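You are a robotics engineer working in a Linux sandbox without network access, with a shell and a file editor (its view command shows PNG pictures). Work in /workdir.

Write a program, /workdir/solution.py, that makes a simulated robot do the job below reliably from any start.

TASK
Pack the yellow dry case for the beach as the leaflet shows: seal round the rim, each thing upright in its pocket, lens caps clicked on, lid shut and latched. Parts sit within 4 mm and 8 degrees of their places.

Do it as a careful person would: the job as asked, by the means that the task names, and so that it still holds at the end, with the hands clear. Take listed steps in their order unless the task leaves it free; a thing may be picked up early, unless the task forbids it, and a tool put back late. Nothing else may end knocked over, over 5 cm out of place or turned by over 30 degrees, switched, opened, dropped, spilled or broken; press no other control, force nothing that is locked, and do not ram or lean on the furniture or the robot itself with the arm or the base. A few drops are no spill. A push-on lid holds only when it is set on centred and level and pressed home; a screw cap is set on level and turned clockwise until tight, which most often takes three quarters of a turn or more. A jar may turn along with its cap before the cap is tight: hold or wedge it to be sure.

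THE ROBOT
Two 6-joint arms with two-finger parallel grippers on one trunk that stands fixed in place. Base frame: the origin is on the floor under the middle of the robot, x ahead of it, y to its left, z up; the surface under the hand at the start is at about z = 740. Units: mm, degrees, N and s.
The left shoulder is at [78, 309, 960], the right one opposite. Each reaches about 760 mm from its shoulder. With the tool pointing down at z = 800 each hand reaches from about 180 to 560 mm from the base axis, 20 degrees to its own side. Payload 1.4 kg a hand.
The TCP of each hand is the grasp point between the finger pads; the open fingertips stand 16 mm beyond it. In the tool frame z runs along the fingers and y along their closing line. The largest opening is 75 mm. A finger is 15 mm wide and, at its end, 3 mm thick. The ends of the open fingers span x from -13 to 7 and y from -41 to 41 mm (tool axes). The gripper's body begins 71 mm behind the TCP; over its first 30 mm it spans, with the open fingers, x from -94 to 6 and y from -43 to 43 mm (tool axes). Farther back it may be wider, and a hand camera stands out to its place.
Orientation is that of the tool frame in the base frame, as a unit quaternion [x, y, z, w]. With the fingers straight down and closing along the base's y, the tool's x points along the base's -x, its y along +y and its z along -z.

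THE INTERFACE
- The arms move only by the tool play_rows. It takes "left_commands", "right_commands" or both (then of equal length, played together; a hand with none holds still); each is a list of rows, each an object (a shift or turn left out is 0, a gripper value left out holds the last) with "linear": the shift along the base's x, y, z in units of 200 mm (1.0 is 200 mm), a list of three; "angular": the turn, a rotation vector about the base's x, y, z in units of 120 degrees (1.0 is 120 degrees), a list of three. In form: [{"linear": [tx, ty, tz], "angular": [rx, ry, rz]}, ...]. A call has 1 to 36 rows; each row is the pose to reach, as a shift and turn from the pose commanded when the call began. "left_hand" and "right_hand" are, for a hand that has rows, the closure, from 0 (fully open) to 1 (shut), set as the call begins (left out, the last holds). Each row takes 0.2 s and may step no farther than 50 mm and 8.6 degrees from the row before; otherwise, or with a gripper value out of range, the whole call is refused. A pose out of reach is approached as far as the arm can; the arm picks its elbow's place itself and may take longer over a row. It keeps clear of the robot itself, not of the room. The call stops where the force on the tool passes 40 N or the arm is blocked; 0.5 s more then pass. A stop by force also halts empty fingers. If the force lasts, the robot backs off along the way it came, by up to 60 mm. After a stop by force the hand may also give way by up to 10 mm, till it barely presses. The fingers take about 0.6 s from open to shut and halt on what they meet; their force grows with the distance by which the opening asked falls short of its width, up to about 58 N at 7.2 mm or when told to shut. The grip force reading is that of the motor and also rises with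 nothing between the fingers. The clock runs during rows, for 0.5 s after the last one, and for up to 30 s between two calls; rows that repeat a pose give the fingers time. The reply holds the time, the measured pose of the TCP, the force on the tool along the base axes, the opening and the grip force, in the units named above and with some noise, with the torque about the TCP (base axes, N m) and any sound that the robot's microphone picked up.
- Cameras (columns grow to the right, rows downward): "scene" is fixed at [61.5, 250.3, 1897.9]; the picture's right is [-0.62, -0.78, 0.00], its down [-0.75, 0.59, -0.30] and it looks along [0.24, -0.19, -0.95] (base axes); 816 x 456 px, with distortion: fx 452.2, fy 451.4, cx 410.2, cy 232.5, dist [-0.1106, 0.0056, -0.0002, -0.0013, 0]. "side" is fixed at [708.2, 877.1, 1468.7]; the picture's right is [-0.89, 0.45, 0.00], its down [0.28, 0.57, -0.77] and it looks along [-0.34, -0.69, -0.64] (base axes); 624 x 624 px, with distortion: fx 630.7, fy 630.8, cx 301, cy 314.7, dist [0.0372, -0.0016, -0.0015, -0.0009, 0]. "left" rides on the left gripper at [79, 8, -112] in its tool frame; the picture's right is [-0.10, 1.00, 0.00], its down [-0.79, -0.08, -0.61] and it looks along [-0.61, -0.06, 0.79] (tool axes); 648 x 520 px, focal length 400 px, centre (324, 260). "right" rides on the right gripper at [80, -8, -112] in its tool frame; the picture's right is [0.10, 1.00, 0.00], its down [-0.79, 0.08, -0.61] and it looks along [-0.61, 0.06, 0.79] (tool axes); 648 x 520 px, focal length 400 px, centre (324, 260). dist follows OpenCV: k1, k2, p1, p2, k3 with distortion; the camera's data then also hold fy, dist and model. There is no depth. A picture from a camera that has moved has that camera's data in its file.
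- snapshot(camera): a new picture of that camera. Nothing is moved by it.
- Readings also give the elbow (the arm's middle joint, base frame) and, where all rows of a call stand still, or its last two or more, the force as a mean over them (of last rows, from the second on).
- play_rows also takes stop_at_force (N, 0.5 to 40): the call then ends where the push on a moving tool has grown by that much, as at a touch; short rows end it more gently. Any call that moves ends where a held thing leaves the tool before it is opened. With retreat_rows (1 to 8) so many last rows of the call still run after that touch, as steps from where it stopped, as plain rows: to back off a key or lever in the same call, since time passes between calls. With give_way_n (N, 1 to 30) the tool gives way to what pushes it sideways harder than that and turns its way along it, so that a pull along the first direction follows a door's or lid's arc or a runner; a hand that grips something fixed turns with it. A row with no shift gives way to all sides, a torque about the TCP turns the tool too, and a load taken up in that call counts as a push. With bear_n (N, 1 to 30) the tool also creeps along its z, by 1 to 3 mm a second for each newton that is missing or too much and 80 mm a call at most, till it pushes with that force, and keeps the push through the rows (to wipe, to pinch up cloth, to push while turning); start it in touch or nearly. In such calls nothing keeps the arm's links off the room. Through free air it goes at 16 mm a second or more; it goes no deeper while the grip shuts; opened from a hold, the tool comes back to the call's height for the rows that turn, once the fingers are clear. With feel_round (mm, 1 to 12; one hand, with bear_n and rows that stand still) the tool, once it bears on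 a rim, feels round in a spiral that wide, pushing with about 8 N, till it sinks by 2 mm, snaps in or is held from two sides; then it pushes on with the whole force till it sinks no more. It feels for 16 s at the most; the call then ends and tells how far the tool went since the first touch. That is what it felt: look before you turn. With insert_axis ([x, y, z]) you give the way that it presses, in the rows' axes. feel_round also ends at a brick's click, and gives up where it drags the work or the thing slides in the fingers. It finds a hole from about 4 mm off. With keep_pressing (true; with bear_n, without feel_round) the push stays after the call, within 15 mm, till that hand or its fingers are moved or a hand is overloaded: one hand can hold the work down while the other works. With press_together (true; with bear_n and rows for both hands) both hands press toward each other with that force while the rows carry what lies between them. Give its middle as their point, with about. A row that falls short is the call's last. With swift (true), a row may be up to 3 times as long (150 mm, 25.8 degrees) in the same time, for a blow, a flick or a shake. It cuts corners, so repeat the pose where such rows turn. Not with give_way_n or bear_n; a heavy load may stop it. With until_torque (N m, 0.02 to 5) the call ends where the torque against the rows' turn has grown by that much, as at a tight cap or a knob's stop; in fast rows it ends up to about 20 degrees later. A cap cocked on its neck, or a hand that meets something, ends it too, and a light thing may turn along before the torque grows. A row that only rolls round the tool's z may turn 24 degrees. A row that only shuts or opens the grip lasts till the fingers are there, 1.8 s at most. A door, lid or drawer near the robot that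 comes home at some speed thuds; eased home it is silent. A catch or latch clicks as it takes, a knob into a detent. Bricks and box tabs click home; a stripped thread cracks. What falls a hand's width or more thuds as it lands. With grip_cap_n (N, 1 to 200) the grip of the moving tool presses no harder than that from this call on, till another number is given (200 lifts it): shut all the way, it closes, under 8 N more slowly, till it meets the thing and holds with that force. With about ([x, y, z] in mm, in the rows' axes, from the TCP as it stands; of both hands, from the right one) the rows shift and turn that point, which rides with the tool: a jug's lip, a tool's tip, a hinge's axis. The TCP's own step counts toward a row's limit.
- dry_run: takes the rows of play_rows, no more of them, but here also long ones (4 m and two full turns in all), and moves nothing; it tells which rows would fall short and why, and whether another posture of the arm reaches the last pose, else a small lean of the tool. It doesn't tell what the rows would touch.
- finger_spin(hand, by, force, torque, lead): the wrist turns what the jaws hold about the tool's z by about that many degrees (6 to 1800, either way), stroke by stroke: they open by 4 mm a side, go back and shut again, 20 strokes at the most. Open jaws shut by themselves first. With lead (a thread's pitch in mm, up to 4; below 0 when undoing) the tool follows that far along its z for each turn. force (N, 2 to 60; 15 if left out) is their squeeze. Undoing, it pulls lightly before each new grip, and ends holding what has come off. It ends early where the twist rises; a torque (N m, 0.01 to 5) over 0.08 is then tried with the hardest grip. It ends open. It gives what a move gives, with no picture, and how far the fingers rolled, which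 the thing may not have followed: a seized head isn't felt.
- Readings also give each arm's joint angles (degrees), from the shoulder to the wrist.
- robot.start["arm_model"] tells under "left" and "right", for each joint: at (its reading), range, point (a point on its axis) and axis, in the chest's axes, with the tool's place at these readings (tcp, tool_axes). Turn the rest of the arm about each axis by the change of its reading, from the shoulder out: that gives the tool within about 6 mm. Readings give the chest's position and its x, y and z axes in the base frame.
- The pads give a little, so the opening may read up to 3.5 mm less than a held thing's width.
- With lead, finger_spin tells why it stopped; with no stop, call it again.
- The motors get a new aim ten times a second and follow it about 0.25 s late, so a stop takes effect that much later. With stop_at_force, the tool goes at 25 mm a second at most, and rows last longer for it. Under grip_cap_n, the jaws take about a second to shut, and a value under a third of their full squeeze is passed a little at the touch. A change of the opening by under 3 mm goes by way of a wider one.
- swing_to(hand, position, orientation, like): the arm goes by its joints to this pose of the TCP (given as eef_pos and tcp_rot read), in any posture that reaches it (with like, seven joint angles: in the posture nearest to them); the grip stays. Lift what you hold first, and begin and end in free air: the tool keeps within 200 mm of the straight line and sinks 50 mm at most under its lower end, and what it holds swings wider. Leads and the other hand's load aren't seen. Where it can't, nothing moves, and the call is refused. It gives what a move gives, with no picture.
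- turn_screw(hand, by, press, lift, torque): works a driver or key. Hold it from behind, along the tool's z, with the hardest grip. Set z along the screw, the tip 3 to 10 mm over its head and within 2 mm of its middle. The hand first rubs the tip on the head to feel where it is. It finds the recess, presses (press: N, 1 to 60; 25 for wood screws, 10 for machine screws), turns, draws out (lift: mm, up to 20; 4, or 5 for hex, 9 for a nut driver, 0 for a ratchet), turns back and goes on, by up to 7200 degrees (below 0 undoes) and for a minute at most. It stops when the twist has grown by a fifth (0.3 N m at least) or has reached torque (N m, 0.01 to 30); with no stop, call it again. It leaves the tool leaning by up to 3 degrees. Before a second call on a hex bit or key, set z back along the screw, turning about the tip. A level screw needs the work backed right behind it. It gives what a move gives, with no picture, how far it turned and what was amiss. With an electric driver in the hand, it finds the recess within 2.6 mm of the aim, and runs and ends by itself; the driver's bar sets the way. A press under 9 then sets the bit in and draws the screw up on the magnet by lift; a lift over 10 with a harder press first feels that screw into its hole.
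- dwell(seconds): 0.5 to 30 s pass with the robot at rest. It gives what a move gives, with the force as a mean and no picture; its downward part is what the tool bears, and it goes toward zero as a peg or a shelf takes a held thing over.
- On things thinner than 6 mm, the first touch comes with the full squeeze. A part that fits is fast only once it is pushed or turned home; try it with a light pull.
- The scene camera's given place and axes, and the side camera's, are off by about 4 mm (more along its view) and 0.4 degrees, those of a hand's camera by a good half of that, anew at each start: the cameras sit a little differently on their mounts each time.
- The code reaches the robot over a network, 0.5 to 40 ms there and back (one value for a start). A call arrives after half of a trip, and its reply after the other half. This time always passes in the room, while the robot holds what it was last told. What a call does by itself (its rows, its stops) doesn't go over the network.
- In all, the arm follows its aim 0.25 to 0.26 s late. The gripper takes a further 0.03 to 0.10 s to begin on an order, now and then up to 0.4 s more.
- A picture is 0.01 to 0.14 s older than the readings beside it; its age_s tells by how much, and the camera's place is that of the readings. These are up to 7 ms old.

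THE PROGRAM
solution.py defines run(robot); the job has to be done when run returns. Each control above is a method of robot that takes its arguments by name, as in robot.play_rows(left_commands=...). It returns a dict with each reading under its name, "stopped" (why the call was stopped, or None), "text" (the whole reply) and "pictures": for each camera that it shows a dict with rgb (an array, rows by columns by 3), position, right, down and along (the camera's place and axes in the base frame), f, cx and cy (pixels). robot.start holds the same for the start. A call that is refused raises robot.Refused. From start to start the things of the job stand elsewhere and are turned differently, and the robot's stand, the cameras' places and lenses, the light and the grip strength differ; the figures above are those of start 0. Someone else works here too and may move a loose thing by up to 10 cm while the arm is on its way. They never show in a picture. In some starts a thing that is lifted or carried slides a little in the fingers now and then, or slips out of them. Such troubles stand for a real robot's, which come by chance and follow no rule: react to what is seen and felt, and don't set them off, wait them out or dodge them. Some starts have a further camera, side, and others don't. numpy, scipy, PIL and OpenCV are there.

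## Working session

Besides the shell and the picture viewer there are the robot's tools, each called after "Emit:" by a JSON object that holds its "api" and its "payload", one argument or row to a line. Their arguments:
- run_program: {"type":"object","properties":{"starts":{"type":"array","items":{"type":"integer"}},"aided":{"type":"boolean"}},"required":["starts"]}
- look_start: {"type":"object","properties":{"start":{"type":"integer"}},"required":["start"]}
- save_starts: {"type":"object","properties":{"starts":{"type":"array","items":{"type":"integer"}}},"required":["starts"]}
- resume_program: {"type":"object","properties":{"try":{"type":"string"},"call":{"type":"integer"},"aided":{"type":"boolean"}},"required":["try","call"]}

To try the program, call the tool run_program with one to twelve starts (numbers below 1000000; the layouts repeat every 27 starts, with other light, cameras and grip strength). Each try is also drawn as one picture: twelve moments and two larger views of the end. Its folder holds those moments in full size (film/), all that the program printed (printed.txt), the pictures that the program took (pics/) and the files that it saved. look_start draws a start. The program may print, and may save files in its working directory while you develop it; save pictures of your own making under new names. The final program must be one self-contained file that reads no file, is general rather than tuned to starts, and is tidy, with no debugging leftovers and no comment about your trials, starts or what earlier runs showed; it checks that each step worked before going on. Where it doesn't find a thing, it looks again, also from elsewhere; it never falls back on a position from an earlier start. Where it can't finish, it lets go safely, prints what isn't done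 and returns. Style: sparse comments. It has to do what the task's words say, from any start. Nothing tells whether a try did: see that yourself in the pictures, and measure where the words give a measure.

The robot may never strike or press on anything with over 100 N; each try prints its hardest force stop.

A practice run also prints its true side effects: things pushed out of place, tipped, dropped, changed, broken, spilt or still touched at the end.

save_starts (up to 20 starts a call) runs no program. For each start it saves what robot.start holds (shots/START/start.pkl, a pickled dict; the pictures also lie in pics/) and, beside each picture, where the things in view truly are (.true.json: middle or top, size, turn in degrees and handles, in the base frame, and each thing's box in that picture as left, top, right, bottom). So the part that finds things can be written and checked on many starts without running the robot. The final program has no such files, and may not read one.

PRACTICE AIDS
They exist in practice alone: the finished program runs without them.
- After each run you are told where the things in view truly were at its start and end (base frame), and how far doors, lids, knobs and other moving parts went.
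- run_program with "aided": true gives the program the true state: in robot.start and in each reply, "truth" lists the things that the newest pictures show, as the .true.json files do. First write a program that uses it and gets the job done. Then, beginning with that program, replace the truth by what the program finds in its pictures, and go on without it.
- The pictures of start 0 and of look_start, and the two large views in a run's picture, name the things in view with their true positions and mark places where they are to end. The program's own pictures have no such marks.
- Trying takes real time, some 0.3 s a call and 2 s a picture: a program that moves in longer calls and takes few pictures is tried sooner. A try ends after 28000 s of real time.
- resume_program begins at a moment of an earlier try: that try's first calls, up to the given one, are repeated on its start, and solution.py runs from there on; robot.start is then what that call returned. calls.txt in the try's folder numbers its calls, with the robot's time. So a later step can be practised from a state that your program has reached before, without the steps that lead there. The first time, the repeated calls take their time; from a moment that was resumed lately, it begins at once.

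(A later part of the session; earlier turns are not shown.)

```bash
cd /workdir; cat src/a_geom.py src/b_shapes.py
```

```text
"""Packs the dry case in the leaflet's order, shuts the lid and latches it.

The scene camera finds the things roughly. The hand cameras fit edge models of the
case and of each thing; the case also serves as the target that calibrates the arms.
Lengths are in mm, angles in degrees, poses are 4 x 4 matrices.
"""
import heapq
import itertools
from contextlib import suppress
from copy import copy
from functools import lru_cache

import cv2
import numpy as np
from numpy.linalg import inv, norm
from scipy.sparse.csgraph import dijkstra
from scipy.spatial import ConvexHull
from scipy.spatial.transform import Rotation

RAD = np.pi / 180
HANDS = ("left", "right")
TABLE_Z = 740.0
HOVER = 55.0


# ---------------------------------------------------------------- geometry

def rot(axis, angle):
    """Rotation about axis 0, 1 or 2; the angle may be an array."""
    a = np.asarray(angle, float) * RAD
    i, j = (axis + 1) % 3, (axis + 2) % 3
    T = np.zeros(a.shape + (4, 4))
    T[..., axis, axis] = T[..., 3, 3] = 1
    T[..., i, i] = T[..., j, j] = np.cos(a)
    T[..., j, i], T[..., i, j] = np.sin(a), -np.sin(a)
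    return T


def shift(x=0.0, y=0.0, z=0.0):
    T = np.eye(4)
    T[:3, 3] = x, y, z
    return T


def flat(x, y, yaw=0.0, z=TABLE_Z):
    return shift(x, y, z) @ rot(2, yaw)


def tool(point, yaw, tilt=0.0, roll=0.0):
    """Fingers down, the camera looking along yaw, the tips leant that way by tilt."""
    return shift(*point) @ rot(2, yaw) @ rot(0, roll) @ rot(1, 180 - tilt)


def exp6(v):
    T = shift(*v[:3])
    T[:3, :3] = cv2.Rodrigues(np.array(v[3:], float) * RAD)[0]
    return T


def log6(T):
    return np.r_[T[:3, 3], Rotation.from_matrix(T[:3, :3]).as_rotvec() / RAD]


def gap(A, B):
    """Shift and turn from A to B, in base axes."""
    return np.r_[B[:3, 3] - A[:3, 3], log6(B @ inv(A))[3:]]


def nudged(T, v):
    N = exp6(v) @ T
    N[:3, 3] = T[:3, 3] + v[:3]
    return N


def apply(T, P):
    return np.asarray(P, float) @ T[:3, :3].T + T[:3, 3]


def yaw_of(T):
    return np.arctan2(T[1, 0], T[0, 0]) / RAD


def lean_of(T):
    return np.arccos(np.clip(T[2, 2], -1, 1)) / RAD


def wrap(angle, period=360):
    return (angle + period / 2) % period - period / 2


# ---------------------------------------------------------------- kinematics

SIGN = {"left": -1, "right": 1}
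UPPER_ARM, FOREARM, WRIST_LINK, SHOULDER_OUT, ELBOW_KINK = 264.0, 252.24, 73.8, 20.0, 13.76
WRIST = np.array([-44.0, 0.0, -166.5])
JOINT_LOW = np.array([-100, -60, 14, -88, -88, -118.0])
JOINT_HIGH = np.array([100, 115, 172, 88, 88, 118.0])
STRAIGHTEST_ELBOW = 22


def shoulder(hand):
    return np.array([60.0, -300.0 * SIGN[hand], 960.0])


def links(hand, q):
    """Frames at the shoulder, elbow, forearm's end, wrist and TCP."""
    q = np.asarray(q, float)
    top = shift(*shoulder(hand)) @ rot(2, q[..., 0]) @ shift(SHOULDER_OUT) @ rot(1, q[..., 1])
    elbow = top @ shift(z=UPPER_ARM) @ rot(1, q[..., 2] - ELBOW_KINK)
    fore = elbow @ shift(z=FOREARM) @ rot(1, q[..., 3] + ELBOW_KINK)
    wrist = fore @ shift(z=WRIST_LINK)
    return top, elbow, fore, wrist, wrist @ rot(0, -q[..., 4]) @ rot(2, q[..., 5]) @ shift(*-WRIST)


def fk(hand, q):
    return links(hand, q)[-1]


def ik(hand, T):
    """Joint angles for poses of the TCP; out of reach, the elbow comes out below its range."""
    x, z = T[..., :3, 0], T[..., :3, 2]
    w = T[..., :3, 3] + T[..., :3, :3] @ WRIST - shoulder(hand)
    az = np.arctan2(w[..., 1], w[..., 0])
    c, s = np.cos(az), np.sin(az)
    pitch = np.arctan2(z[..., 0] * c + z[..., 1] * s, z[..., 2]) % (2 * np.pi)
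    side = np.arcsin(np.clip(z[..., 1] * c - z[..., 0] * s, -1, 1))
    r = np.hypot(w[..., 0], w[..., 1]) - SHOULDER_OUT - WRIST_LINK * np.sin(pitch)
    h = w[..., 2] - WRIST_LINK * np.cos(pitch)
    bend = (r * r + h * h - UPPER_ARM ** 2 - FOREARM ** 2) / (2 * UPPER_ARM * FOREARM)
    e = np.arccos(np.clip(bend, -1, 1)) - np.maximum(bend - 1, 0)
    lean = np.arctan2(r, h) - np.arctan2(FOREARM * np.sin(e), UPPER_ARM + FOREARM * np.cos(e))
    e = e + ELBOW_KINK * RAD
    x0 = np.stack([np.cos(pitch) * c, np.cos(pitch) * s, -np.sin(pitch)], -1)
    spin = np.arctan2((np.cross(x0, x) * z).sum(-1), (x0 * x).sum(-1))
    return np.stack([az, lean, e, pitch - lean - e, side, spin], -1) / RAD


def slack(q):
    """Distance of the nearest joint from the end of its range; for the elbow, a third of the reach left in mm."""
    low = q - JOINT_LOW
    low[..., 2] *= abs(low[..., 2]) / 150
    return np.minimum(low, JOINT_HIGH - q).min(-1)


# ---------------------------------------------------------------- the things

# Colours are red, green and blue as fractions of the table's grey.
GREY, FOAM, BLACK = (1, 1, 1), (0.62, 0.63, 0.65), (0.17, 0.16, 0.15)
YELLOW, TEAL, BLUE = (1.38, 0.9, 0.14), (0.19, 0.58, 0.6), (0.44, 0.78, 1.1)
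WHITE, WOOD, PAPER = (1.6, 1.57, 1.5), (1.0, 0.75, 0.5), (1.38, 1.36, 1.22)
SILVER, GLEAM, CHARCOAL = (0.7, 0.64, 0.6), (1.3, 1.2, 1.1), (0.24, 0.22, 0.2)
POCKET_DARK, POCKET_FLOOR = (0.25, 0.27, 0.3), (0.45, 0.65, 0.78)


def block(a, b, z0, z1, r=0.0, at=(0, 0)):
    """Corner points of a box with half sides a and b, its edges rounded by r."""
    fan = np.array([d for d in itertools.product((0, 1), repeat=3) if any(d)]
                   + list(itertools.permutations((0, 0.414, 1)))) if r else np.ones((1, 3))
    corner = np.array([a, b, (z1 - z0) / 2]) - r + r * fan / norm(fan, axis=1)[:, None]
    return np.vstack([corner * s for s in itertools.product((-1, 1), repeat=3)]) + [*at, (z0 + z1) / 2]


def rings(*profile, at=(0, 0)):
    a = np.arange(60) * 6 * RAD
    return np.vstack([np.c_[at[0] + r * np.cos(a), at[1] + r * np.sin(a), z + 0 * a] for r, z in profile])


UP, FRONT, BACK = (0, 0, 1), (0, -1, 0), (0, 1, 0)


class Shape:
    """Convex parts (points, colour, the side they are seen from) in painting order."""

    def __init__(self, size, parts, turn=180, is_pale=False):
        self.size = np.array(size, float)
        self.parts = [(p[0], np.array(p[1], float), p[2] if len(p) > 2 else None) for p in parts]
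        self.turn, self.is_pale = turn, is_pale
        self.is_round, self.is_large = turn == 0, size[0] > 150
        self.height = self.size[2]
        self.rests = [self.resting(rot(*turn)) for turn in ((0, 0), (0, 90), (0, -90), (0, 180), (1, 90), (1, -90))]

    def resting(self, turn):
        """Its pose when it is turned so, with its middle over the origin."""
        return shift(z=abs(turn[2, :3]) @ self.size / 2) @ turn @ shift(z=-self.height / 2)

    def tumbles(self, step):
        """Its poses when it is tipped over by multiples of the step, without those that look alike."""
        angles = range(0, 1 if self.is_large else 360 if self.turn == 360 else 181, step)
        return [self.resting(rot(axis, angle)) for axis in (0, 1) for angle in angles
                if not axis or (angle % 180 and not self.is_round)]


def cap_shape(r, colour):
    return Shape((2 * r, 2 * r, 13), [
        (rings((r - 0.2, 0), (r - 0.2, 11.4), (r - 1.6, 13)), BLACK),
        (rings((r - 4.9, 13)), colour, UP), (rings((r - 7.3, 13)), BLACK, UP)], 0)


def battery_shape():
    body, colour = block(9, 17.8, 0, 52, 2), (0.4, 0.66, 0.9)
    top = body[body[:, 2] > 51.1]
    bands = [(np.vstack([block(0, 17.2, 40.5, 50, at=(9 * s, 0)), top[top[:, 0] * s > 0]]), colour, (s, 0, 0))
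             for s in (-1, 1)]
    return Shape((18, 36, 52), [(body, (0.42, 0.42, 0.43)), *bands, (top, colour, UP)])


SEAL_BARS = ([(3, 88.5, (x, 0)) for x in (-132.9, 132.9)] + [(131.5, 3, (0, y)) for y in (-89.8, 89.8)]
             + [(11.5, 8.5, (x, 0)) for x in (-145, 145)])

BARE_STAND = Shape((160, 90, 18), [(block(80.8, 45.2, 1, 18, 1.2), WOOD), *[
    (block(a, b, 18, 18, at=at), (0.45, 0.32, 0.2))
    for a, b, at in ((67.2, 5.6, (0, 25.2)), (12.7, 1.9, (-40.4, -25.2)), (12.7, 1.9, (40.4, -25.2)))]], 360)

SHAPES = {
    "seal": Shape((314, 186, 12), [(block(a, b, 0.2, 11.8, 1, at), TEAL) for a, b, at in SEAL_BARS]),
    "wide lens": Shape((55, 55, 54), [
        (rings((27.2, 0), (27.7, 1), (27.7, 7.2)), CHARCOAL), (rings((27.7, 7.2), (27.7, 26.6)), SILVER),
        (rings((27.7, 26.6), (27.7, 41.2)), CHARCOAL), (rings((27.7, 41.2), (27.7, 43)), SILVER),
        (rings((27.7, 43), (24.7, 46.5)), GLEAM), (rings((22.6, 46.5), (22.6, 52.8)), GLEAM),
        (rings((21, 52.8)), (0.3, 0.28, 0.26), UP)], 0, True),
    "macro lens": Shape((47, 47, 62), [(rings((23.1, 0), (23.6, 1), (23.6, 53.7), (21, 55)), CHARCOAL),
                                       (rings((18.9, 55), (18.9, 61.3)), CHARCOAL)], 0),
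    "large cap": cap_shape(27.5, WHITE),
    "small cap": cap_shape(23.5, BLUE),
    "power bank": Shape((94, 21, 58), [(block(46.8, 10.35, 0.2, 57.6, 3.6), (1.2, 0.55, 0.27))]),
    "phone": Shape((132, 9, 66), [(block(65.8, 4.45, 0.1, 65.7, 2.7), (0.4, 0.58, 0.63)),
                                  (block(63, 0, 2.5, 63.2, at=(0, -4.6)), (0.22, 0.17, 0.12), FRONT)], 360),
    "battery": battery_shape(),
    "canister": Shape((24, 24, 46), [(rings((11.5, 0), (12, 0.6), (12, 45.2), (11.5, 45.8)), (1.0, 0.95, 0.88)),
                                     (rings((11.7, 45.6)), WHITE, UP)], 0, True),
    "card reader": Shape((13, 26, 46), [(block(6.45, 12.85, 0.1, 45.9, 3), (0.92, 0.31, 0.32))]),
    "card": Shape((24, 2.2, 32), [(block(11.8, 1.1, 0, 32.2, 0.5), (0.3, 0.38, 0.66)),
                                  (block(9.8, 0, 2.2, 8, at=(0, 1)), (0.8, 0.65, 0.45), BACK),
                                  (block(10, 0, 9, 30, at=(0, -1)), (0.9, 0.85, 0.8), FRONT)], 360),
    "stand": Shape((160, 90, 18), [
        BARE_STAND.parts[0], (block(65, 4, 18, 69, at=(0, 25)), (0.28, 0.28, 0.25)),
        (block(65, 4, 69, 71, at=(0, 25)), (0.4, 0.58, 0.63))], 360),
}

# Half sides of the patch that has marks on the top of these things and none underneath.
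TOP_MARKS = {"power bank": (15, 5), "canister": (7.2, 7.2), "card reader": (3.4, 8)}

LIP, LIP_OUTER, BODY = (125, 82), (129, 86), (137, 94)
LIP_Z, FOAM_Z, LEDGE_Z, FLOOR_Z = 51.2, 36.0, 35.8, 12.0
HINGE, LID_TOP, LID_OPEN, LID_UPRIGHT = (0, 101, 48), 90, 122, 88
LATCH_X, LATCH_Y, LATCH_Z, LATCH_OPEN = 68, -100.5, 22, 65
STAND_FLOOR_Z, CAP_DEPTH = 6, 7
STAND_SLOTS = [("phone", 0, 25), ("card", -40, -25), ("card", 40, -25)]

# In the leaflet's order: what goes where in the case, and the height of its foot.
PLACES = [("seal", 0, 0, LEDGE_Z), ("wide lens", -84, 39, FLOOR_Z), ("macro lens", -84, -41, FLOOR_Z),
          ("large cap", -84, 39, FLOOR_Z + 47), ("small cap", -84, -41, FLOOR_Z + 55),
          ("power bank", 16, 11, FLOOR_Z), ("phone", 38, 55, FLOOR_Z),
          ("battery", -27, -44, FLOOR_Z), ("battery", 2, -44, FLOOR_Z), ("battery", 31, -44, FLOOR_Z),
          ("canister", 98, 11, FLOOR_Z), ("card reader", 62, -44, FLOOR_Z),
          ("card", 98, -24, 23.0), ("card", 98, -56, 23.0)]
POCKETS = [place for place in PLACES[1:] if "cap" not in place[0]]
DEPTHS = {name: CAP_DEPTH if "cap" in name else 2 if name == "seal" else FOAM_Z - z for name, _, _, z in PLACES}


def lid_frame(angle):
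    return shift(*HINGE) @ rot(0, -angle) @ inv(shift(*HINGE))


def latch_frame(side, angle):
    return shift(side * LATCH_X, LATCH_Y, LATCH_Z) @ rot(0, angle)


LID = Shape((270, 184, 9), [
    (block(22, 9.5, 48, 56, at=(0, -101)), YELLOW),
    *[(block(15, 4, 48, 54, at=(side * LATCH_X, -96)), YELLOW) for side in (-1, 1)],
    *[(block(a - 0.5, b - 0.5, 48, 57, at=at), YELLOW) for a, b, at in SEAL_BARS[:4]]])
CASE = Shape((274, 188, LIP_Z), [
    *[(apply(lid_frame(LID_OPEN), points), YELLOW) for points, _, _ in LID.parts],
    *[(apply(latch_frame(side, LATCH_OPEN), block(15, 2, 0, 54, at=(0, -5))), BLACK) for side in (-1, 1)],
    (block(*BODY, 6, LEDGE_Z), YELLOW), (block(*LIP_OUTER, LEDGE_Z, LIP_Z), YELLOW),
    (block(LIP[0] - 2, LIP[1] - 2, 44, 44), (0.48, 0.5, 0.54))], 360)
LEAFLET_LEAN = rot(0, -30)
LEAFLET_PRINT = [(-72, 285, 128, 8), (-152, 112, 20, 16), (-51, 128, 47, 29), (42, 128, 38, 31), (143, 128, 40, 31),
                 *[(x, z, a, b) for x in (-152, -51, 51, 152) for z, a, b in ((45, 40, 28), (203, 20, 16))]]
LEAFLET = Shape((424, 150, 0), [
    (apply(LEAFLET_LEAN, block(212, 0, 0, 298)), PAPER),
    *[(apply(LEAFLET_LEAN, block(a, 0, z - b, z + b, at=(x, 0))), (0.68, 0.63, 0.54))
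      for x, z, a, b in LEAFLET_PRINT]], 360)
```

```bash
cd /workdir; cat src/c_plan.py src/e_arm.py
```

```text
# ---------------------------------------------------------------- clearance

# Sections of a finger: z, the x of its slanted edge, its thickness.
FINGER = np.array([(16, -5, 2.7), (-12, -30, 7.5), (-37, -53, 18), (-45, -68, 21), (-50, -92, 22), (-66, -92, 22)])
FINGER_STEPS = [[np.interp(-z, -FINGER[:, 0], column) for column in FINGER.T]
                for z in (16, 10, 3, -5, -14, -23, -32, -41, -50, -64)]


def finger_points():
    points = []
    for z, edge, thick in FINGER_STEPS:
        for x in np.linspace(edge, 6, int((6 - edge) / (9 if z > -20 else 18)) + 2):
            points.append((x, thick, z, 0))
            if -60 < z < 0:
                points.append((x, 0, z, 0))
    return np.array(points, float)


FINGER_BALLS = finger_points()
BODY_BALLS = np.array([(x, y, -76, 13) for x in (-82, -57, -31, -6) for y in (-36, -12, 12, 36)]
                      + [(-44, 0, z, 27) for z in (-105, -135, -165)] + [(-76, 0, -98, 18)]
                      + [(x, 0, -119, 9) for x in (0, 20, 40, 60)] + [(88, y, -121, 21) for y in (-8, 8)], float)


def hand_balls(opening):
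    finger = FINGER_BALLS + [0, opening / 2, 0, 0]
    return np.vstack([finger, finger * [1, -1, 1, 1], BODY_BALLS])


def arm_balls(hand, q, opening):
    """Balls (x, y, z, radius) that cover the arm, for each row of joint angles."""
    top, elbow, fore, wrist, tcp = links(hand, np.atleast_2d(q))
    groups = ((tcp, hand_balls(opening)),
              (wrist, np.array([(-45, 0, 0, 36), (-65, 0, 0, 38.0)])),
              (fore, np.array([(0, 0, 0, 45.0)])),
              (elbow, np.array([(0, 0, z, 45.0) for z in (0, 50, 100, 150, 200)])),
              (top, np.array([(0, 0, z, 38.0) for z in (0, 50, 100, 150, 200)])))
    return np.concatenate([moved_balls(T, B) for T, B in groups], 1)


def moved_balls(T, B):
    out = np.empty((len(T), len(B), 4))
    out[..., :3] = B[:, :3] @ T[:, :3, :3].transpose(0, 2, 1) + T[:, None, :3, 3]
    out[..., 3] = B[:, 3]
    return out


class Solid:
    """A box, or a cylinder about its z, between two corners in the frame T."""

    def __init__(self, T, low, high, is_round=False, margin=0.0):
        low, high = np.array(low, float), np.array(high, float)
        self.T = T @ shift(*(low + high) / 2)
        self.half, self.is_round, self.margin = (high - low) / 2, is_round, margin

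    def distance(self, P):
        d = abs((P - self.T[:3, 3]) @ self.T[:3, :3])
        if self.is_round:
            d[..., 0], d[..., 1] = np.hypot(d[..., 0], d[..., 1]), 0
        d -= self.half
        inside = np.minimum(np.maximum(np.maximum(d[..., 0], d[..., 1]), d[..., 2]), 0)
        d = np.maximum(d, 0)
        return np.sqrt(np.einsum("...i,...i", d, d)) + inside - self.margin


def clearance(balls, solids, enough=25.0):
    """Least distance between each set of balls and the solids, capped at enough."""
    least = np.full(len(balls), enough)
    if not len(balls):
        return least
    low = (balls[..., :3] - balls[..., 3:]).min(1) - enough
    high = (balls[..., :3] + balls[..., 3:]).max(1) + enough
    for solid in solids:
        extent = abs(solid.T[:3, :3]) @ solid.half + solid.margin
        near = ((solid.T[:3, 3] + extent > low) & (solid.T[:3, 3] - extent < high)).all(1)
        if near.any():
            B = balls[near]
            least[near] = np.minimum(least[near], (solid.distance(B[..., :3]) - B[..., 3]).min(1))
    return least


def arm_clearance(hand, q, opening, solids, load=None, enough=25.0):
    """Clearance of the arm, and of the balls that it carries, from the solids and from itself."""
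    q = np.atleast_2d(q)
    balls = arm_balls(hand, q, opening)
    camera, upper = balls[:, -14, None], balls[:, -5:]
    own = (norm(camera[..., :3] - upper[..., :3], axis=2) - camera[..., 3] - upper[..., 3]).min(1)
    if load is not None:
        balls = np.concatenate([moved_balls(fk(hand, q), load), balls], 1)
    column = Solid(shift(*shoulder(hand)), (-55, -55, -110), (55, 55, 45), True)
    return np.minimum.reduce([clearance(balls, solids, enough), clearance(balls[:, :-10], [column], enough), own])


def hand_solids(T, width=None):
    """Given the width that it holds, the fingers are followed closely, with room to let go."""
    solids = [Solid(T, (-75, -30, -190), (-15, 30, -80), margin=8), Solid(T, (-95, -62, -110), (8, 62, -50), margin=6),
              Solid(T, (-20, -25, -140), (108, 25, -100), margin=8)]
    if width is None:
        return solids + [Solid(T, (-45, -52, -50), (8, 52, 16), margin=8)]
    for (tip, _, _), (root, edge, thick) in zip(FINGER_STEPS, FINGER_STEPS[1:-1]):
        for y in (width / 2, -width / 2 - 4 - thick):
            solids.append(Solid(T, (edge, y, root), (6, y + 4 + thick, tip)))
    return solids


def arm_solids(hand, q, width=None):
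    top, elbow, fore, wrist, tcp = links(hand, q)
    return [Solid(top, (-40, -40, -60), (40, 40, 300), margin=8), Solid(elbow, (-50, -40, -45), (50, 40, 295), margin=8),
            Solid(wrist, (-95, -38, -75), (30, 38, 35), margin=8), *hand_solids(tcp, width)]


def joint_steps(hand, a, b, length, turn=7.0):
    """Joint angles from a to b, so dense that the TCP moves at most so far between two."""
    T = fk(hand, np.linspace(a, b, 9))
    steps = np.array([gap(A, B) for A, B in zip(T, T[1:])])
    n = 8.4 * max(norm(steps[:, :3], axis=1).max() / length, norm(steps[:, 3:], axis=1).max() / turn)
    return np.linspace(a, b, int(max(n, abs(b - a).max() / 10)) + 2)


def route(hand, start, goal, free):
    """Corners of a clear way in joint space, from a lazily checked road map; free(q) gives clearances."""
    ends = np.array([start, goal])
    end_room, end_place = free(ends), fk(hand, ends)[:, :3, 3]

    def clear(q):
        away = norm(fk(hand, q)[:, None, :3, 3] - end_place, axis=2)
        return free(q) >= np.minimum(14, (end_room - 2 + 0.06 * away).min(1))

    if clear(joint_steps(hand, start, goal, 10, 4)).all():
        return ends
    rng = np.random.default_rng(0)
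    for count, wide in ((80, 1.0), (250, 2.0)):
        nodes = start + rng.uniform(-0.25, 1.25, (count, 1)).clip(0, 1) * (goal - start)
        change = (rng.normal(size=(count, 6)) * [6, 8, 12, 10, 6, 14] - [0, 14, 0, 0, 0, 0])
        change *= wide * rng.uniform(0.15, 1.3, (count, 1))
        change[:, 3] -= 0.7 * (change[:, 1] + change[:, 2])
        nodes = np.clip(nodes + change, JOINT_LOW + [4, 4, 12, 4, 4, 4], JOINT_HIGH - 4)
        nodes = np.vstack([ends, nodes[clear(nodes)]])
        cost = norm((nodes[:, None] - nodes) * [2, 2, 1.5, 1, 1, 0.6], axis=2) + 5
        checked = set()
        while len(checked) < 3 * count:
            before = dijkstra(cost, indices=1, return_predecessors=True)[1]
            if before[0] < 0:
                break
            way = [0]
            while way[-1] != 1:
                way.append(before[way[-1]])
            for a, b in zip(way, way[1:]):
                if (a, b) not in checked:
                    checked.add((a, b))
                    if not clear(joint_steps(hand, nodes[a], nodes[b], 10, 4)).all():
                        cost[a, b] = cost[b, a] = 0
                        break
            else:
                return nodes[way]
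    return None


# ---------------------------------------------------------------- moving

class Setback(Exception):
    """A step did not work out."""


def sag_torques(hand, q):
    """Rough gravity torques (N m) on the three pitch joints."""
    top, elbow, fore, wrist, tcp = links(hand, q)
    masses = [(1.3, elbow[:3, 3]), (0.9, fore[:3, 3]), (0.4, apply(wrist, (-50, 0, 0))), (0.9, apply(tcp, (-44, 0, -115)))]
    out = np.array([np.cos(q[0] * RAD), np.sin(q[0] * RAD), 0])
    return np.array([sum(0.00981 * m * (p - T[:3, 3]) @ out for m, p in masses[i:])
                     for i, T in enumerate((top, elbow, fore))])


class Arm:
    """One arm. Poses going in and out are true ones; the calibrated joint errors are allowed for here."""

    def __init__(self, robot, hand, state):
        self.robot, self.hand, self.state = robot, hand, state
        self.mount = nominal_mount(hand)
        self.errors = np.array([0, 0.3, 0.3, 0, 0, 0, 0.0, 0.14, 0.2])
        self.command = self.read
        self.asked = self.opening
        self.clicks = 0

    @property
    def read(self):
        T = shift(*self.state[self.hand + "_eef_pos"])
        T[:3, :3] = Rotation.from_quat(self.state[self.hand + "_tcp_rot"]).as_matrix()
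        return T

    @property
    def opening(self):
        return self.state[self.hand + "_grip_width"]

    @property
    def force(self):
        return np.array(self.state[self.hand + "_wrist_force"])

    @property
    def pose(self):
        return self.true(self.read)

    def bias(self, q, errors):
        return errors[:6] + np.r_[0, errors[6:] * sag_torques(self.hand, q), 0, 0]

    def true(self, read, errors=None):
        q = ik(self.hand, read)
        return fk(self.hand, q + self.bias(q, self.errors if errors is None else errors))

    def motor_angles(self, q):
        return q - self.bias(q - self.bias(q, self.errors), self.errors)

    def aim(self, T):
        q = self.motor_angles(ik(self.hand, T))
        q += max(STRAIGHTEST_ELBOW - q[2], 0) * np.array([0, -0.5, 1, -0.5, 0, 0])
        return fk(self.hand, np.clip(q, JOINT_LOW + 0.5, JOINT_HIGH - 0.5))

    def slack(self, T):
        q = ik(self.hand, T)
        usual = self.errors[:6] + np.r_[0, self.errors[6:] * [10, 5.7, 0.4], 0, 0]
        return slack(q - usual)

    def play(self, aims, opening=None, **options):
        """Runs through commanded poses; gives why the robot stopped, if it did."""
        if opening is not None:
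            self.asked = float(np.clip(opening, 0, 75))
            options[self.hand + "_hand"] = 1 - self.asked / 75
        for first in range(0, len(aims), 36):
            part = aims[first:first + 36]
            steps = [gap(self.command, T) for T in part]
            rows = [{"linear": (s[:3] / 200).tolist(), "angular": (s[3:] / 120).tolist()} for s in steps]
            try:
                reply = self.robot.play_rows(**{self.hand + "_commands": rows}, **options)
            except self.robot.Refused as refusal:
                raise Setback("a move of the %s arm was refused: %s" % (self.hand, refusal)) from None
            self.state.update(reply)
            self.command = part[-1]
            self.clicks += any(sound in str(reply.get("heard")) for sound in ("click", "snap"))
            if reply["stopped"] or "out of reach" in reply["text"]:
                self.state.update(self.robot.dwell(seconds=0.6))
                self.command = self.read
                return reply["stopped"] or "out of reach"
        return None

    def line(self, aim, pace, hold=1):
        step = gap(self.command, aim)
        n = int(max(norm(step[:3]) / pace, norm(step[3:]) / min(pace, 6))) + 1
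        return [nudged(self.command, step * k / n) for k in range(1, n + 1)] + [aim] * hold

    def move(self, T, pace=15, opening=None, hold=1, **options):
        """Straight to a pose, at so many mm a row."""
        return self.play(self.line(self.aim(T), pace, hold), opening, **options)

    def creep(self, step, pace=3.0, hold=1, **options):
        """Shifts and turns the command as it stands, so that it keeps its lead over the arm."""
        goal = nudged(self.true(self.command), np.r_[step, np.zeros(6 - len(step))])
        return self.move(goal, pace, hold=hold, **options)

    def sway(self, step, radius, rows, twist=0.0):
        """Creeps by the step while it circles, which lets a part find its way in."""
        start, aims = self.true(self.command), []
        for k in range(1, rows + 1):
            circle = [radius * np.cos(k), radius * np.sin(k), 0, 0, 0, twist * np.sin(0.62 * k)]
            aims.append(self.aim(nudged(start, np.r_[step, np.zeros(6 - len(step))] * k / rows
                                        + np.multiply(circle, min(k / 4, (rows - k) / 5, 1)))))
        return self.play(aims + aims[-1:])

    def relax(self):
        """Takes most of the push out of the arm."""
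        self.creep(gap(self.command, self.read) * 0.8, 5, hold=0)

    def settle(self, T, tolerance=0.4, tries=4):
        """Takes up what friction and load leave between the command and the arm."""
        for attempt in range(tries):
            miss = gap(self.pose, T)
            if norm(miss[:3]) < tolerance and norm(miss[3:]) < 0.6 * tolerance:
                break
            lead = gap(self.read, self.command)[:3] + miss[:3]
            if attempt and norm(lead - (0, 0, 2.5)) > 8:
                break
            self.creep(miss * (0.8 if attempt else 1), 5, hold=4)

    def retreat(self, T, solids, opening, load=None, distance=HOVER):
        """The end of the roomiest straight way out from T."""
        usual = UP - T[:3, 2]
        ways = np.array([usual / norm(usual) + d for d in itertools.product((0, -0.5, 0.5), repeat=3)] + [-T[:3, 2], UP])
        ways /= norm(ways, axis=1)[:, None]
        poses = np.array([[shift(*way * distance * part) @ T for part in (0.12, 0.3, 0.6, 1)] for way in ways])
        room = arm_clearance(self.hand, ik(self.hand, poses.reshape(-1, 4, 4)), opening, solids, load).reshape(-1, 4)
        merit = (np.minimum(room, (4, 5, 8, 14)) + 4 * np.minimum(room, 0) + 5 * np.minimum(self.slack(poses), 3)).sum(1)
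        return poses[(merit + 8 * ways @ ways[0]).argmax(), -1]

    def grip(self, opening, rows=4, **options):
        return self.play([self.command] * rows, opening, **options)

    def travel(self, T, solids, opening=None, load=None, pace=40):
        self.sync()
        width = self.opening if opening is None else max(opening, self.opening)
        way = route(self.hand, ik(self.hand, self.true(self.command)), ik(self.hand, T),
                    lambda q: arm_clearance(self.hand, q, width, solids, load))
        if way is None:
            raise Setback("no clear way for the %s arm" % self.hand)
        aims = [fk(self.hand, self.motor_angles(q)) for a, b in zip(way, way[1:])
                for q in [*joint_steps(self.hand, a, b, pace)[1:], b]]
        stopped = self.play(aims, opening)
        if stopped:
            raise Setback("the %s arm was stopped on its way: %s" % (self.hand, stopped))
        self.sync()

    def sync(self):
        """In free air the arm is where it is told to be; a stop may have left the two apart."""
        if norm(gap(self.command, self.read)[:3]) > 5:
            self.command = self.read

    def look(self):
        picture = self.robot.snapshot(camera=self.hand)["pictures"][self.hand]
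        return self.view_of(picture)

    def view_of(self, picture):
        read = camera_pose(picture) @ inv(nominal_mount(self.hand))
        view = View(picture, self.true(read) @ self.mount, self.mount, self.opening)
        view.read = read
        return view
```

```bash
cd /workdir; cat src/d_vision.py
```

```text
# ---------------------------------------------------------------- seeing

def nominal_mount(hand):
    s = SIGN[hand]
    T = shift(79.53, -7.8 * s, -111.87 - 0.44 * s)
    axes = [[0.0974 * s, -0.787, -0.6092], [0.9952, 0.077 * s, 0.0597 * s], [0, -0.6121, 0.7908]]
    T[:3, :3] = Rotation.from_matrix(axes).as_matrix()
    return T


def camera_pose(picture):
    T = shift(*picture["position"])
    T[:3, :3] = Rotation.from_matrix(np.array([picture[k] for k in ("right", "down", "along")]).T).as_matrix()
    return T


TONES = np.array([[1 / 3, 1 / 3, 1 / 3], [1.6, -1.6, 0], [0, -1.6, 1.6]], np.float32)


def finger_planes(opening, grow):
    pieces = []
    for side in (-1, 1):
        for pair in zip(FINGER, FINGER[1:]):
            points = [(x, side * (opening / 2 + y), z) for z, edge, t in pair for x in (edge, 6) for y in (0, t)]
            pieces.append(ConvexHull(points).equations - [0, 0, 0, grow])
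    return pieces + [ConvexHull(block(52, 26 + opening / 2, -75, -52, at=(-44, 0))).equations,
                     ConvexHull(block(52, 45, -120, -62, at=(-44, 0))).equations]


def solid_planes(solid, grow=2.0):
    a = np.arange(0, 360, 30 if solid.is_round else 90) * RAD
    normals = np.vstack([np.c_[np.cos(a), np.sin(a), 0 * a], [(0, 0, 1), (0, 0, -1)]])
    reach = norm(normals * solid.half, axis=1) + grow
    return np.c_[normals, -reach] @ inv(solid.T)


def hidden(points, eye, bodies):
    """Which points lie behind one of the convex bodies, each given by its planes."""
    out = np.zeros(len(points), bool)
    for planes in bodies:
        rate = planes[:, :3] @ (points - eye).T
        t = -(planes @ np.r_[eye, 1])[:, None] / np.where(abs(rate) < 1e-9, 1e-9, rate)
        out |= np.where(rate < -1e-9, t, 0).max(0) < np.where(rate < -1e-9, 1, np.minimum(t, 1)).min(0)
    return out


class View:
    """A picture, balanced on the table's grey, with the camera's pose as best known."""

    def __init__(self, picture, T, mount=None, opening=0.0):
        self.picture, self.T, self.mount = picture, T, mount
        rgb = picture["rgb"].astype(np.float32)
        self.size = np.array(rgb.shape[1::-1])
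        self.fingers = [] if mount is None else [planes @ mount for planes in finger_planes(opening, 1.5)]
        self.image = rgb / self.grey(rgb, opening)
        self.tones = self.image @ TONES.T - np.float32([1, 0, 0])
        self.slopes = {}

    def grey(self, rgb, opening):
        if self.mount is None:
            x, y = np.mgrid[330:800:12, -400:650:12].reshape(2, -1)
            seed = pixels = self.sample(rgb, self.project(np.c_[x, y, TABLE_Z + 0 * x]))
        else:
            spots = [(6, s * (opening / 2 + 4), z) for s in (-1, 1) for z in range(-45, -15)]
            seed = self.sample(rgb, self.project(apply(self.T @ inv(self.mount), spots)))
            pixels = rgb[:260:4, ::4].reshape(-1, 3)
        grey = np.median(seed, 0) + 1
        for width in (0.12, 0.07, 0.05):
            tint = np.log((pixels + 1) / grey)
            off = abs(tint - tint.mean(1)[:, None]).max(1)
            neutral = pixels[off <= max(width, np.percentile(off, 10))]
            level = neutral.sum(1)
            grey = np.median(neutral[level >= np.percentile(level, 35)], 0) + 1
        return grey

    @staticmethod
    def sample(image, uv, method=cv2.INTER_LINEAR):
        grid = uv.astype(np.float32).reshape(len(uv), -1, 2)
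        out = cv2.remap(image, grid, None, method, borderMode=cv2.BORDER_REPLICATE)
        return out.reshape(uv.shape[:-1] + image.shape[2:])

    @property
    def eye(self):
        return self.T[:3, 3]

    def project(self, points):
        p = self.picture
        P = (np.asarray(points, float) - self.eye) @ self.T[:3, :3]
        depth = np.maximum(P[..., 2], 5)
        x, y = P[..., 0] / depth, P[..., 1] / depth
        if "dist" in p:
            k1, k2, p1, p2, k3 = p["dist"]
            r = np.minimum(x * x + y * y, 2.5)
            d = 1 + r * (k1 + r * (k2 + r * k3))
            x, y = x * d + 2 * p1 * x * y + p2 * (r + 2 * x * x), y * d + p1 * (r + 2 * y * y) + 2 * p2 * x * y
        return np.stack([x * p["f"] + p["cx"], y * p.get("fy", p["f"]) + p["cy"]], -1) - 0.5

    def sees(self, points, solids=()):
        uv = self.project(points)
        seen = ((uv > 4) & (uv < self.size - 5)).all(1)
        back = inv(self.T)
        bodies = [planes @ back for planes in self.fingers] + [solid_planes(s) for s in solids]
        seen[seen] = ~hidden(points[seen], self.eye, bodies)
        return seen

    def slope(self, blur):
        if blur not in self.slopes:
            soft = cv2.GaussianBlur(self.tones, (0, 0), blur)
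            self.slopes[blur] = [cv2.Sobel(soft, -1, *order, scale=0.31 * blur) for order in ((1, 0), (0, 1))]
        return self.slopes[blur]


def table_front(view, solids):
    """An x just short of where the floor's colour gives way to the table's grey."""
    x, y = np.mgrid[140:480:5, -420:760:10]
    points = np.dstack([x, y, TABLE_Z + 0 * x]).reshape(-1, 3)
    tones = View.sample(cv2.blur(view.tones, (3, 3)), view.project(points))
    is_grey = (abs(tones[:, 1] - tones[:, 2]) < 0.16 * (1 + tones[:, 0])) & (abs(tones[:, 0]) < 0.45)
    votes = np.where(is_grey, 1, -1) * view.sees(points, solids)
    return x[np.cumsum(votes.reshape(x.shape).sum(1)).argmin(), 0] - 15


def facing_parts(shape, T, eye):
    local_eye = apply(inv(T), eye)
    return [(apply(T, points), colour) for points, colour, side in shape.parts
            if side is None or (local_eye - points[0]) @ side > 0.15 * norm(local_eye - points[0])]


def search(view, shape, centre, radius, turns, grain, solids=(), z=TABLE_Z, ground=GREY):
    """Matches the painted shape against the picture, laid flat; gives (score, pose), best first."""
    level = z + 0.8 * abs(turns[0][2, :3]) @ shape.size
    eye = view.eye

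    def laid(points):
        return (eye[:2] + (points - eye)[:, :2] * ((eye[2] - level) / (eye[2] - points[:, 2:])) - centre) / grain

    drawings = [[(laid(points), colour) for points, colour in facing_parts(shape, shift(*centre, z) @ turn, eye)]
                for turn in turns]
    every = np.vstack([points for drawing in drawings for points, _ in drawing])
    low, high = np.floor(every.min(0)).astype(int) - 5, np.ceil(every.max(0)).astype(int) + 6
    if (high - low).max() > 400:
        return []
    n = int(radius / grain) + 1
    x, y = np.meshgrid(np.arange(low[0] - n, high[0] + n), np.arange(low[1] - n, high[1] + n))
    grid = np.dstack([x * grain + centre[0], y * grain + centre[1], level + 0 * x])
    sparse = grid[::2, ::2]
    seen = view.sees(sparse.reshape(-1, 3), solids).reshape(sparse.shape[:2]).astype(np.float32)
    seen = cv2.resize(seen, x.shape[::-1], interpolation=cv2.INTER_NEAREST)
    base = TONES @ ground - [1, 0, 0]
    picture = (view.sample(view.tones, view.project(grid)) - base.astype(np.float32)) * seen[..., None]
    picture = cv2.GaussianBlur(picture, (0, 0), 0.7)
    power, light = (picture ** 2).sum(2), picture[..., 0].copy()

    def match(a, b):
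        return cv2.matchTemplate(a, b, cv2.TM_CCORR)

    scores = []
    for drawing in drawings:
        canvas = np.zeros((*(3 * (high - low))[::-1], 4), np.float32)
        for points, colour in drawing:
            hull = cv2.convexHull(np.round(((points - low) * 3 + 1) * 8).astype(np.int32))
            cv2.fillConvexPoly(canvas, hull, [*(TONES @ (colour - ground)).tolist(), 1.0], shift=3)
        canvas = cv2.resize(canvas, tuple(high - low), interpolation=cv2.INTER_AREA)
        window = cv2.dilate((canvas[..., 3] > 0).astype(np.float32), np.ones((7, 7)))
        model = cv2.GaussianBlur(canvas[..., :3].copy(), (0, 0), 1.0)
        model[..., 0] -= model[..., 0].sum() / window.sum() * 0.7
        model *= window[..., None]
        own = (model ** 2).sum(2)
        mean = match(light, window) / window.sum()
        shown = match(seen, own)
        common = match(picture, model) - 0.7 * mean * model[..., 0].sum()
        spread = match(power, window) - 0.91 * mean ** 2 * window.sum()
        scores.append(2 * common / (spread + 0.75 * shown + 0.25 * own.sum()))
    best, which = np.max(scores, 0), np.argmax(scores, 0)
    peaks = np.argwhere((best >= cv2.dilate(best, np.ones((7, 7)))) & (best > 0.25))
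    found = [(float(best[i, j]), shift(centre[0] + (j - n) * grain, centre[1] + (i - n) * grain, z) @ turns[which[i, j]])
             for i, j in peaks]
    return sorted(found, key=lambda f: -f[0])[:6]


def turns_for(shape, grain, rest=np.eye(4)):
    step = np.clip(4.5 * grain / shape.size.max() / RAD, 3, 20)
    turn = shape.turn if abs(rest[2, 2]) > 0.99 else 360
    return rot(2, np.linspace(0, turn, int(turn / step) + 1, endpoint=False)) @ rest


def sweep(view, shape, low, high, cell, turns, grain, solids):
    """Searches a rectangle of the table, cell by cell, as perspective changes the shape's look."""
    low, span = np.array(low, float), np.subtract(high, low)
    count = np.ceil(span / cell).astype(int)
    found = [f for index in np.ndindex(*count)
             for f in search(view, shape, low + (np.array(index) + 0.5) * span / count, (span / count).max() / 2 + grain,
                             turns, grain, solids)]
    kept = []
    for score, T in sorted(found, key=lambda f: -f[0]):
        if (T[:2, 3] > low).all() and (T[:2, 3] < high).all() and all(norm(T[:2, 3] - K[:2, 3]) > 22 for _, K in kept):
            kept.append((score, T))
    return kept


# An edge sample is a row of: point, tangent, outward direction, change of colour going outward.
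# A change of zero stands for any change.

def outline(view, shape, T, ground=GREY, spacing=4.0):
    """Edge samples, in the shape's frame, along the visible borders of its painted parts."""
    hulls = []
    for points, colour in facing_parts(shape, T, view.eye):
        uv = view.project(points)
        order = cv2.convexHull(uv.astype(np.float32), returnPoints=False)[:, 0]
        step = np.roll(uv[order], -1, 0) - uv[order]
        length = norm(step, axis=1) + 1e-9
        hulls.append((points[order], uv[order], step[:, ::-1] * [1, -1] / length[:, None], length, colour))
    rows = [np.zeros((0, 12))]
    for k, (points, uv, normal, length, colour) in enumerate(hulls):
        if len(points) < 3:
            continue
        # The short ends of a thin outline are sampled more densely, or they would have no say.
        spread = 2 * normal.T @ (normal * length[:, None]) / length.sum() + 0.05 * np.eye(2)
        length = length * (normal @ inv(spread) * normal).sum(1) ** 0.6 + 1e-9
        ends = np.cumsum(length)
        along = np.arange(spacing / 2, ends[-1], max(spacing, ends[-1] / 250))
        i = np.searchsorted(ends, along)
        tangent = np.roll(points, -1, 0)[i] - points[i]
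        P = points[i] + tangent * (1 - (ends[i] - along) / length[i])[:, None]
        spot = view.project(P)
        beyond, keep = np.tile(np.array(ground, float), (len(P), 1)), np.ones(len(P), bool)
        for j, (_, other, other_normal, _, other_colour) in enumerate(hulls):
            probe = spot + normal[i] * np.reshape([1.5] if j < k else [-1.5, 0.5], (-1, 1, 1))
            inside = ((probe @ other_normal.T - (other * other_normal).sum(1)) < 0).all(2).any(0)
            if j < k:
                beyond[inside] = other_colour
            elif j > k:
                keep &= ~inside
        keep &= abs(beyond - colour).max(1) > 0.01
        outward = normal[i] @ view.T[:3, :2].T
        tangent /= norm(tangent, axis=1)[:, None] + 1e-9
        rows.append(np.c_[apply(inv(T), P), tangent @ T[:3, :3], outward @ T[:3, :3], beyond - colour][keep])
    return np.vstack(rows)


def rectangle_edges(at, half, z, change, spacing=3.0, corner=1.5):
    rows = []
    for axis, side in itertools.product((0, 1), (-1, 1)):
        out, along = side * np.eye(3)[axis], np.eye(3)[1 - axis]
        span = max(half[1 - axis] - corner, 0)
        rows += [[*(np.r_[at, z] + out * half[axis] + along * t), *along, *out, *change]
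                 for t in np.linspace(-span, span, int(2 * span / spacing) + 1)]
    return np.array(rows)


def circle_edges(at, r, z, change, spacing=3.0):
    return np.array([[at[0] + r * np.cos(a), at[1] + r * np.sin(a), z, -np.sin(a), np.cos(a), 0,
                      np.cos(a), np.sin(a), 0, *change] for a in np.arange(0, 2 * np.pi, spacing / r)])


def pocket_edges(name, x, y, z, change):
    shape = SHAPES[name]
    half = shape.size[:2] / 2 + (0.87, 0.57 if name == "card" else 0.87)
    if shape.is_round:
        return circle_edges((x, y), half[0], z, change)
    return rectangle_edges((x, y), half, z, change, *((1.2, 0.9) if name == "card" else ()))


def facing(eye, E):
    """How far outside of each edge the eye is, against its height above it."""
    return ((eye - E[:, :3]) * E[:, 6:9]).sum(1) / (eye[2] - E[:, 2])


def case_edges(eye, filled):
    """Edge samples of the open case as seen from a point in its frame."""
    def crossing(E, z):
        return E[:, :2] + (eye - E[:, :3])[:, :2] * ((z - E[:, 2:3]) / (eye[2] - E[:, 2:3]))

    def over_lip(E):
        return (abs(crossing(E, LIP_Z)) < np.subtract(LIP, 2)).all(1)

    def plain(E):
        return (E[:, 7] < 0.5) & (abs(abs(E[:, 0]) - LATCH_X) > 32)

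    rows, sealed = [], PLACES[0] in filled
    for place in POCKETS:
        if place not in filled:
            name, x, y, floor = place
            E = pocket_edges(name, x, y, FOAM_Z, np.subtract(FOAM, POCKET_DARK) * [1.1, 0.95, 0.85])
            rows.append(E[over_lip(E)])
            E = pocket_edges(name, x, y, floor + 0.5, np.subtract(POCKET_DARK, POCKET_FLOOR))[::2]
            off = (crossing(E, FOAM_Z) - (x, y)) / np.maximum(SHAPES[name].size[:2] / 2 - 2, 1e-3)
            rows.append(E[over_lip(E) & (norm(off, 2 if SHAPES[name].is_round else np.inf, axis=1) < 1)])
    E = rectangle_edges((0, 0), LIP, LIP_Z, np.subtract(YELLOW, FOAM), 5, 10)
    rows.append(E[facing(eye, E) > 0.03])
    E = rectangle_edges((0, 0), LIP, FOAM_Z, np.subtract(YELLOW, FOAM), 5, 10)
    rows.append(E[(facing(eye, E) < -0.2) & over_lip(E)])
    E = rectangle_edges((0, 0), BODY, 7.1, np.subtract(FOAM, YELLOW), 7, 16)
    rows.append(E[(facing(eye, E) > 0.1) & plain(E) & ((abs(E[:, 1]) > 45) | (not sealed))])
    if sealed:
        E = rectangle_edges((0, 0), np.subtract(LIP_OUTER, 0.3), LIP_Z, np.subtract(TEAL, YELLOW), 5, 12)
        rows.append(E[facing(eye, E) < -0.05])
    else:
        E = rectangle_edges((0, 0), BODY, LEDGE_Z - 1.2, np.subtract(GREY, YELLOW), 7, 16)
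        rows.append(E[(facing(eye, E) < -0.03) & (facing(eye, E) > -0.45) & plain(E)])
    return np.vstack(rows)


def shut_case_edges(eye):
    """The same for the shut case, whose clear lid pales what lies under it."""
    pale = np.subtract(GREY, YELLOW)
    E = rectangle_edges((0, 0), (135, 92), 57, 0.3 * pale, 5, 12)
    rows = [E[facing(eye, E) < 0]]
    for z, side in ((56, -1), (48, 1)):
        E = rectangle_edges((0, -103), (22, 7.6), z, pale, 1.2, 2.5)
        rows.append(E[(side * facing(eye, E) > 0) & (E[:, 7] < 0.5)])
    for z, side in ((48, -1), (LEDGE_Z, 1)):
        E = rectangle_edges((0, 0), (136, 93), z, side * np.subtract(YELLOW, TEAL), 5, 12)
        rows.append(E[(facing(eye, E) > 0.25) & (abs(E[:, 0]) > 95) & (abs(E[:, 1]) > 25)])
    for name, x, y, z in PLACES:
        if "cap" in name:
            rows += [circle_edges((x, y), SHAPES[name].size[0] / 2 - inset, z + 13, np.full(3, change), 8)
                     for inset, change in ((4.9, -0.3), (7.3, 0.3))]
    return np.vstack(rows)


class Sight:
    """Edge samples as one view shows them, and how they move with the pose's free terms."""

    def __init__(self, view, edges, T, pivot, basis):
        self.view = view
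        P = apply(T, edges[:, :3])
        self.uv = view.project(P)
        tangent, outward = (view.project(P + 0.1 * edges[:, k:k + 3] @ T[:3, :3].T) - self.uv for k in (3, 6))
        self.tangent = tangent / (norm(tangent, axis=1)[:, None] + 1e-12)
        self.normal = self.tangent[:, ::-1] * [1, -1]
        self.normal *= np.where((self.normal * outward).sum(1) < 0, -1, 1)[:, None]
        change = edges[:, 9:] @ TONES.T
        self.is_any = ~change.any(1)
        self.contrast = np.where(self.is_any, 0.15, norm(change, axis=1))
        self.change = (change / self.contrast[:, None]).astype(np.float32)
        self.flow = np.stack([view.project(apply(pivot @ exp6(b * 1e-3) @ inv(pivot), P)) - self.uv
                              for b in basis], -1) * 1e3
        self.rate = (self.flow * self.normal[..., None]).sum(1)

    def strength(self, slopes, pick=slice(None)):
        """The part of the slopes of colour that goes the expected way."""
        either = np.sqrt(np.einsum("...i,...i", slopes, slopes))
        return np.where(self.is_any[pick, None], either, (slopes @ self.change[pick, :, None])[..., 0])

    def support(self, trials, blur):
        """How well the picture's slopes agree with the edges, for each trial step."""
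        pick = slice(None, None, len(self.uv) // 110 + 1)
        uv = self.uv[pick, None] + (self.flow[pick] @ trials.T).transpose(0, 2, 1)
        gx, gy = (View.sample(g, uv, cv2.INTER_NEAREST) for g in self.view.slope(blur))
        nx, ny = self.normal[pick].T[..., None, None].astype(np.float32)
        across, along = self.strength(gx * nx + gy * ny, pick), self.strength(gx * ny - gy * nx, pick)
        faint = np.where(self.is_any[pick, None], 0.005, 0.02)
        return (across * abs(across) / (across ** 2 + along ** 2 + faint)).clip(-0.2).sum(0)

    def measure(self, reach):
        """Offset of the likeliest edge along each normal, and its weight."""
        k = np.arange(-reach - 1.5, reach + 1.51, 0.5)
        line = self.uv[:, None] + k[:, None] * self.normal[:, None]
        profile = sum(View.sample(self.view.tones, line + a * self.tangent[:, None], cv2.INTER_CUBIC)
                      for a in (-1.2, 0, 1.2)) / 3
        slope = self.strength(profile[:, 4:] - profile[:, :-4])
        before, at, after, k = slope[:, :-2], slope[:, 1:-1], slope[:, 2:], k[3:-3]
        peak = np.maximum(at, 0) * (at > before) * (at >= after)
        best = np.arange(len(peak)), (np.sqrt(peak) * np.exp(-0.5 * (k / reach) ** 2)).argmax(1)
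        fine = np.clip((before - after)[best] / ((before - 2 * at + after)[best] - 1e-6), -1, 1) / 4
        return k[best[1]] + fine, np.clip(peak[best] / (0.05 + 0.18 * self.contrast) - 0.15, 0, 1)


class Fit:
    """Fits a pose to edges in one or more views.

    Each source is (view, frame, edges); the model stands at frame @ T, and edges(view, frame @ T)
    gives its visible samples. T may shift and turn in the pivot's frame with the given spreads.
    """

    def __init__(self, sources, T, spread, pivot=None):
        self.sources, self.start, self.pivot = sources, T, T if pivot is None else pivot
        self.basis = np.diag(np.array(spread, float))
        self.T, self.quality, self.count, self.step, self.information = T, 0.0, 0, np.zeros(6), np.eye(6)
        sights = self.sights(self.step)
        if sum(len(s.uv) for s in sights) < 12:
            return
        results = [self.polish(step) for step in self.explore(sights)]
        _, self.quality, self.count, self.step, self.information = max(results, key=lambda r: r[0])
        self.T = self.pose(self.step)

    def pose(self, step):
        return self.pivot @ exp6(step @ self.basis) @ inv(self.pivot) @ self.start

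    @property
    def covariance(self):
        return self.basis @ inv(self.information) @ self.basis

    def sights(self, step):
        T = self.pose(step)
        pivot = T @ inv(self.start) @ self.pivot
        seen = [(view, edges(view, frame @ T), frame) for view, frame, edges in self.sources]
        return [Sight(view, E, frame @ T, frame @ pivot, self.basis) for view, E, frame in seen if len(E)]

    def explore(self, sights):
        """Random search from coarse to fine; gives up to three different promising steps."""
        rng = np.random.default_rng(0)
        rate = np.vstack([s.rate for s in sights])
        metric = rate.T @ rate / len(rate)
        reach = np.sqrt(np.trace(metric))
        trials = np.vstack([np.zeros(6), rng.normal(size=(4000 if reach > 8 else 1200, 6)) * 1.15])
        for blur in (6.0, 4.0, 2.5, 2.5, 1.5, 1.5):
            if blur > max(reach / 2.5, 1.5):
                continue
            score = sum(s.support(trials, blur) for s in sights) - 0.25 * (trials ** 2).sum(1)
            elite = []
            for step in trials[np.argsort(-score)[:150]]:
                if len(elite) < 8 and all((step - e) @ metric @ (step - e) > blur ** 2 for e in elite):
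                    elite.append(step)
            scatter = np.linalg.cholesky(inv(metric / (0.45 * blur) ** 2 + 2 * np.eye(6)))
            trials = np.vstack([elite, np.repeat(elite, 150, 0) + rng.normal(size=(150 * len(elite), 6)) @ scatter.T])
        return elite[:3]

    def polish(self, step):
        result = (-np.inf, 0.0, 0, step, np.eye(6))
        for reach in (6, 4, 3):
            sights = self.sights(step)
            if not sights:
                break
            rate = np.vstack([s.rate for s in sights])
            offset, weight = np.hstack([s.measure(reach) for s in sights])
            move = np.zeros(6)
            for scale in (0.6, 0.45, 0.3, 0.3):
                w = 0.7 * weight / (1 + ((offset - rate @ move) / (scale * reach)) ** 2) ** 2
                information = rate.T @ (rate * w[:, None]) + np.eye(6)
                move = np.linalg.solve(information, rate.T @ (w * offset) - step)
            step = step + move
            agree = weight * np.exp(-0.5 * (offset - rate @ move) ** 2)
            result = (agree.sum() - 0.3 * len(agree) - 0.4 * step @ step, agree.sum() / max(len(agree), 20),
                      len(agree), step, information)
        return result


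def shape_source(view, shape, solids=(), frame=None, ground=GREY):
    """With no ground given, any change of colour counts as an edge."""
    def edges(view, T):
        E = outline(view, shape, T, ground or GREY)
        if ground is None or shape.is_pale:
            E[:, 9:] = 0
        return E[view.sees(apply(T, E[:, :3]), solids)]
    return view, np.eye(4) if frame is None else frame, edges


def case_source(view, filled=(), solids=(), is_shut=False):
    def edges(view, T):
        eye = apply(inv(T), view.eye)
        E = shut_case_edges(eye) if is_shut else case_edges(eye, filled)
        return E[view.sees(apply(T, E[:, :3]), solids)]
    return view, np.eye(4), edges


def finger_source(view, opening):
    border = np.array([(-44.7, 1.8, -28.4), (-12.7, -0.1, 7.8), (-2.7, 0.2, 17.3),
                       (5.6, 2.8, 15.4), (5.9, 7.5, -11.8), (6, 17.9, -37)]) + (0.8, opening / 2, 0)
    rows = []
    for side, (k, count) in itertools.product((-1, 1), ((0, 16), (1, 9), (3, 14), (4, 20))):
        a, b = border[k:k + 2] * (1, side, 1)
        rows += [[*(a + (b - a) * t), *(b - a) / norm(b - a), 0, side * np.sign(k - 2), 0, 0.6, 0.6, 0.6]
                 for t in np.linspace(0.1, 0.9, count)]
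    return view, view.T @ inv(view.mount), lambda *_: np.array(rows)
```

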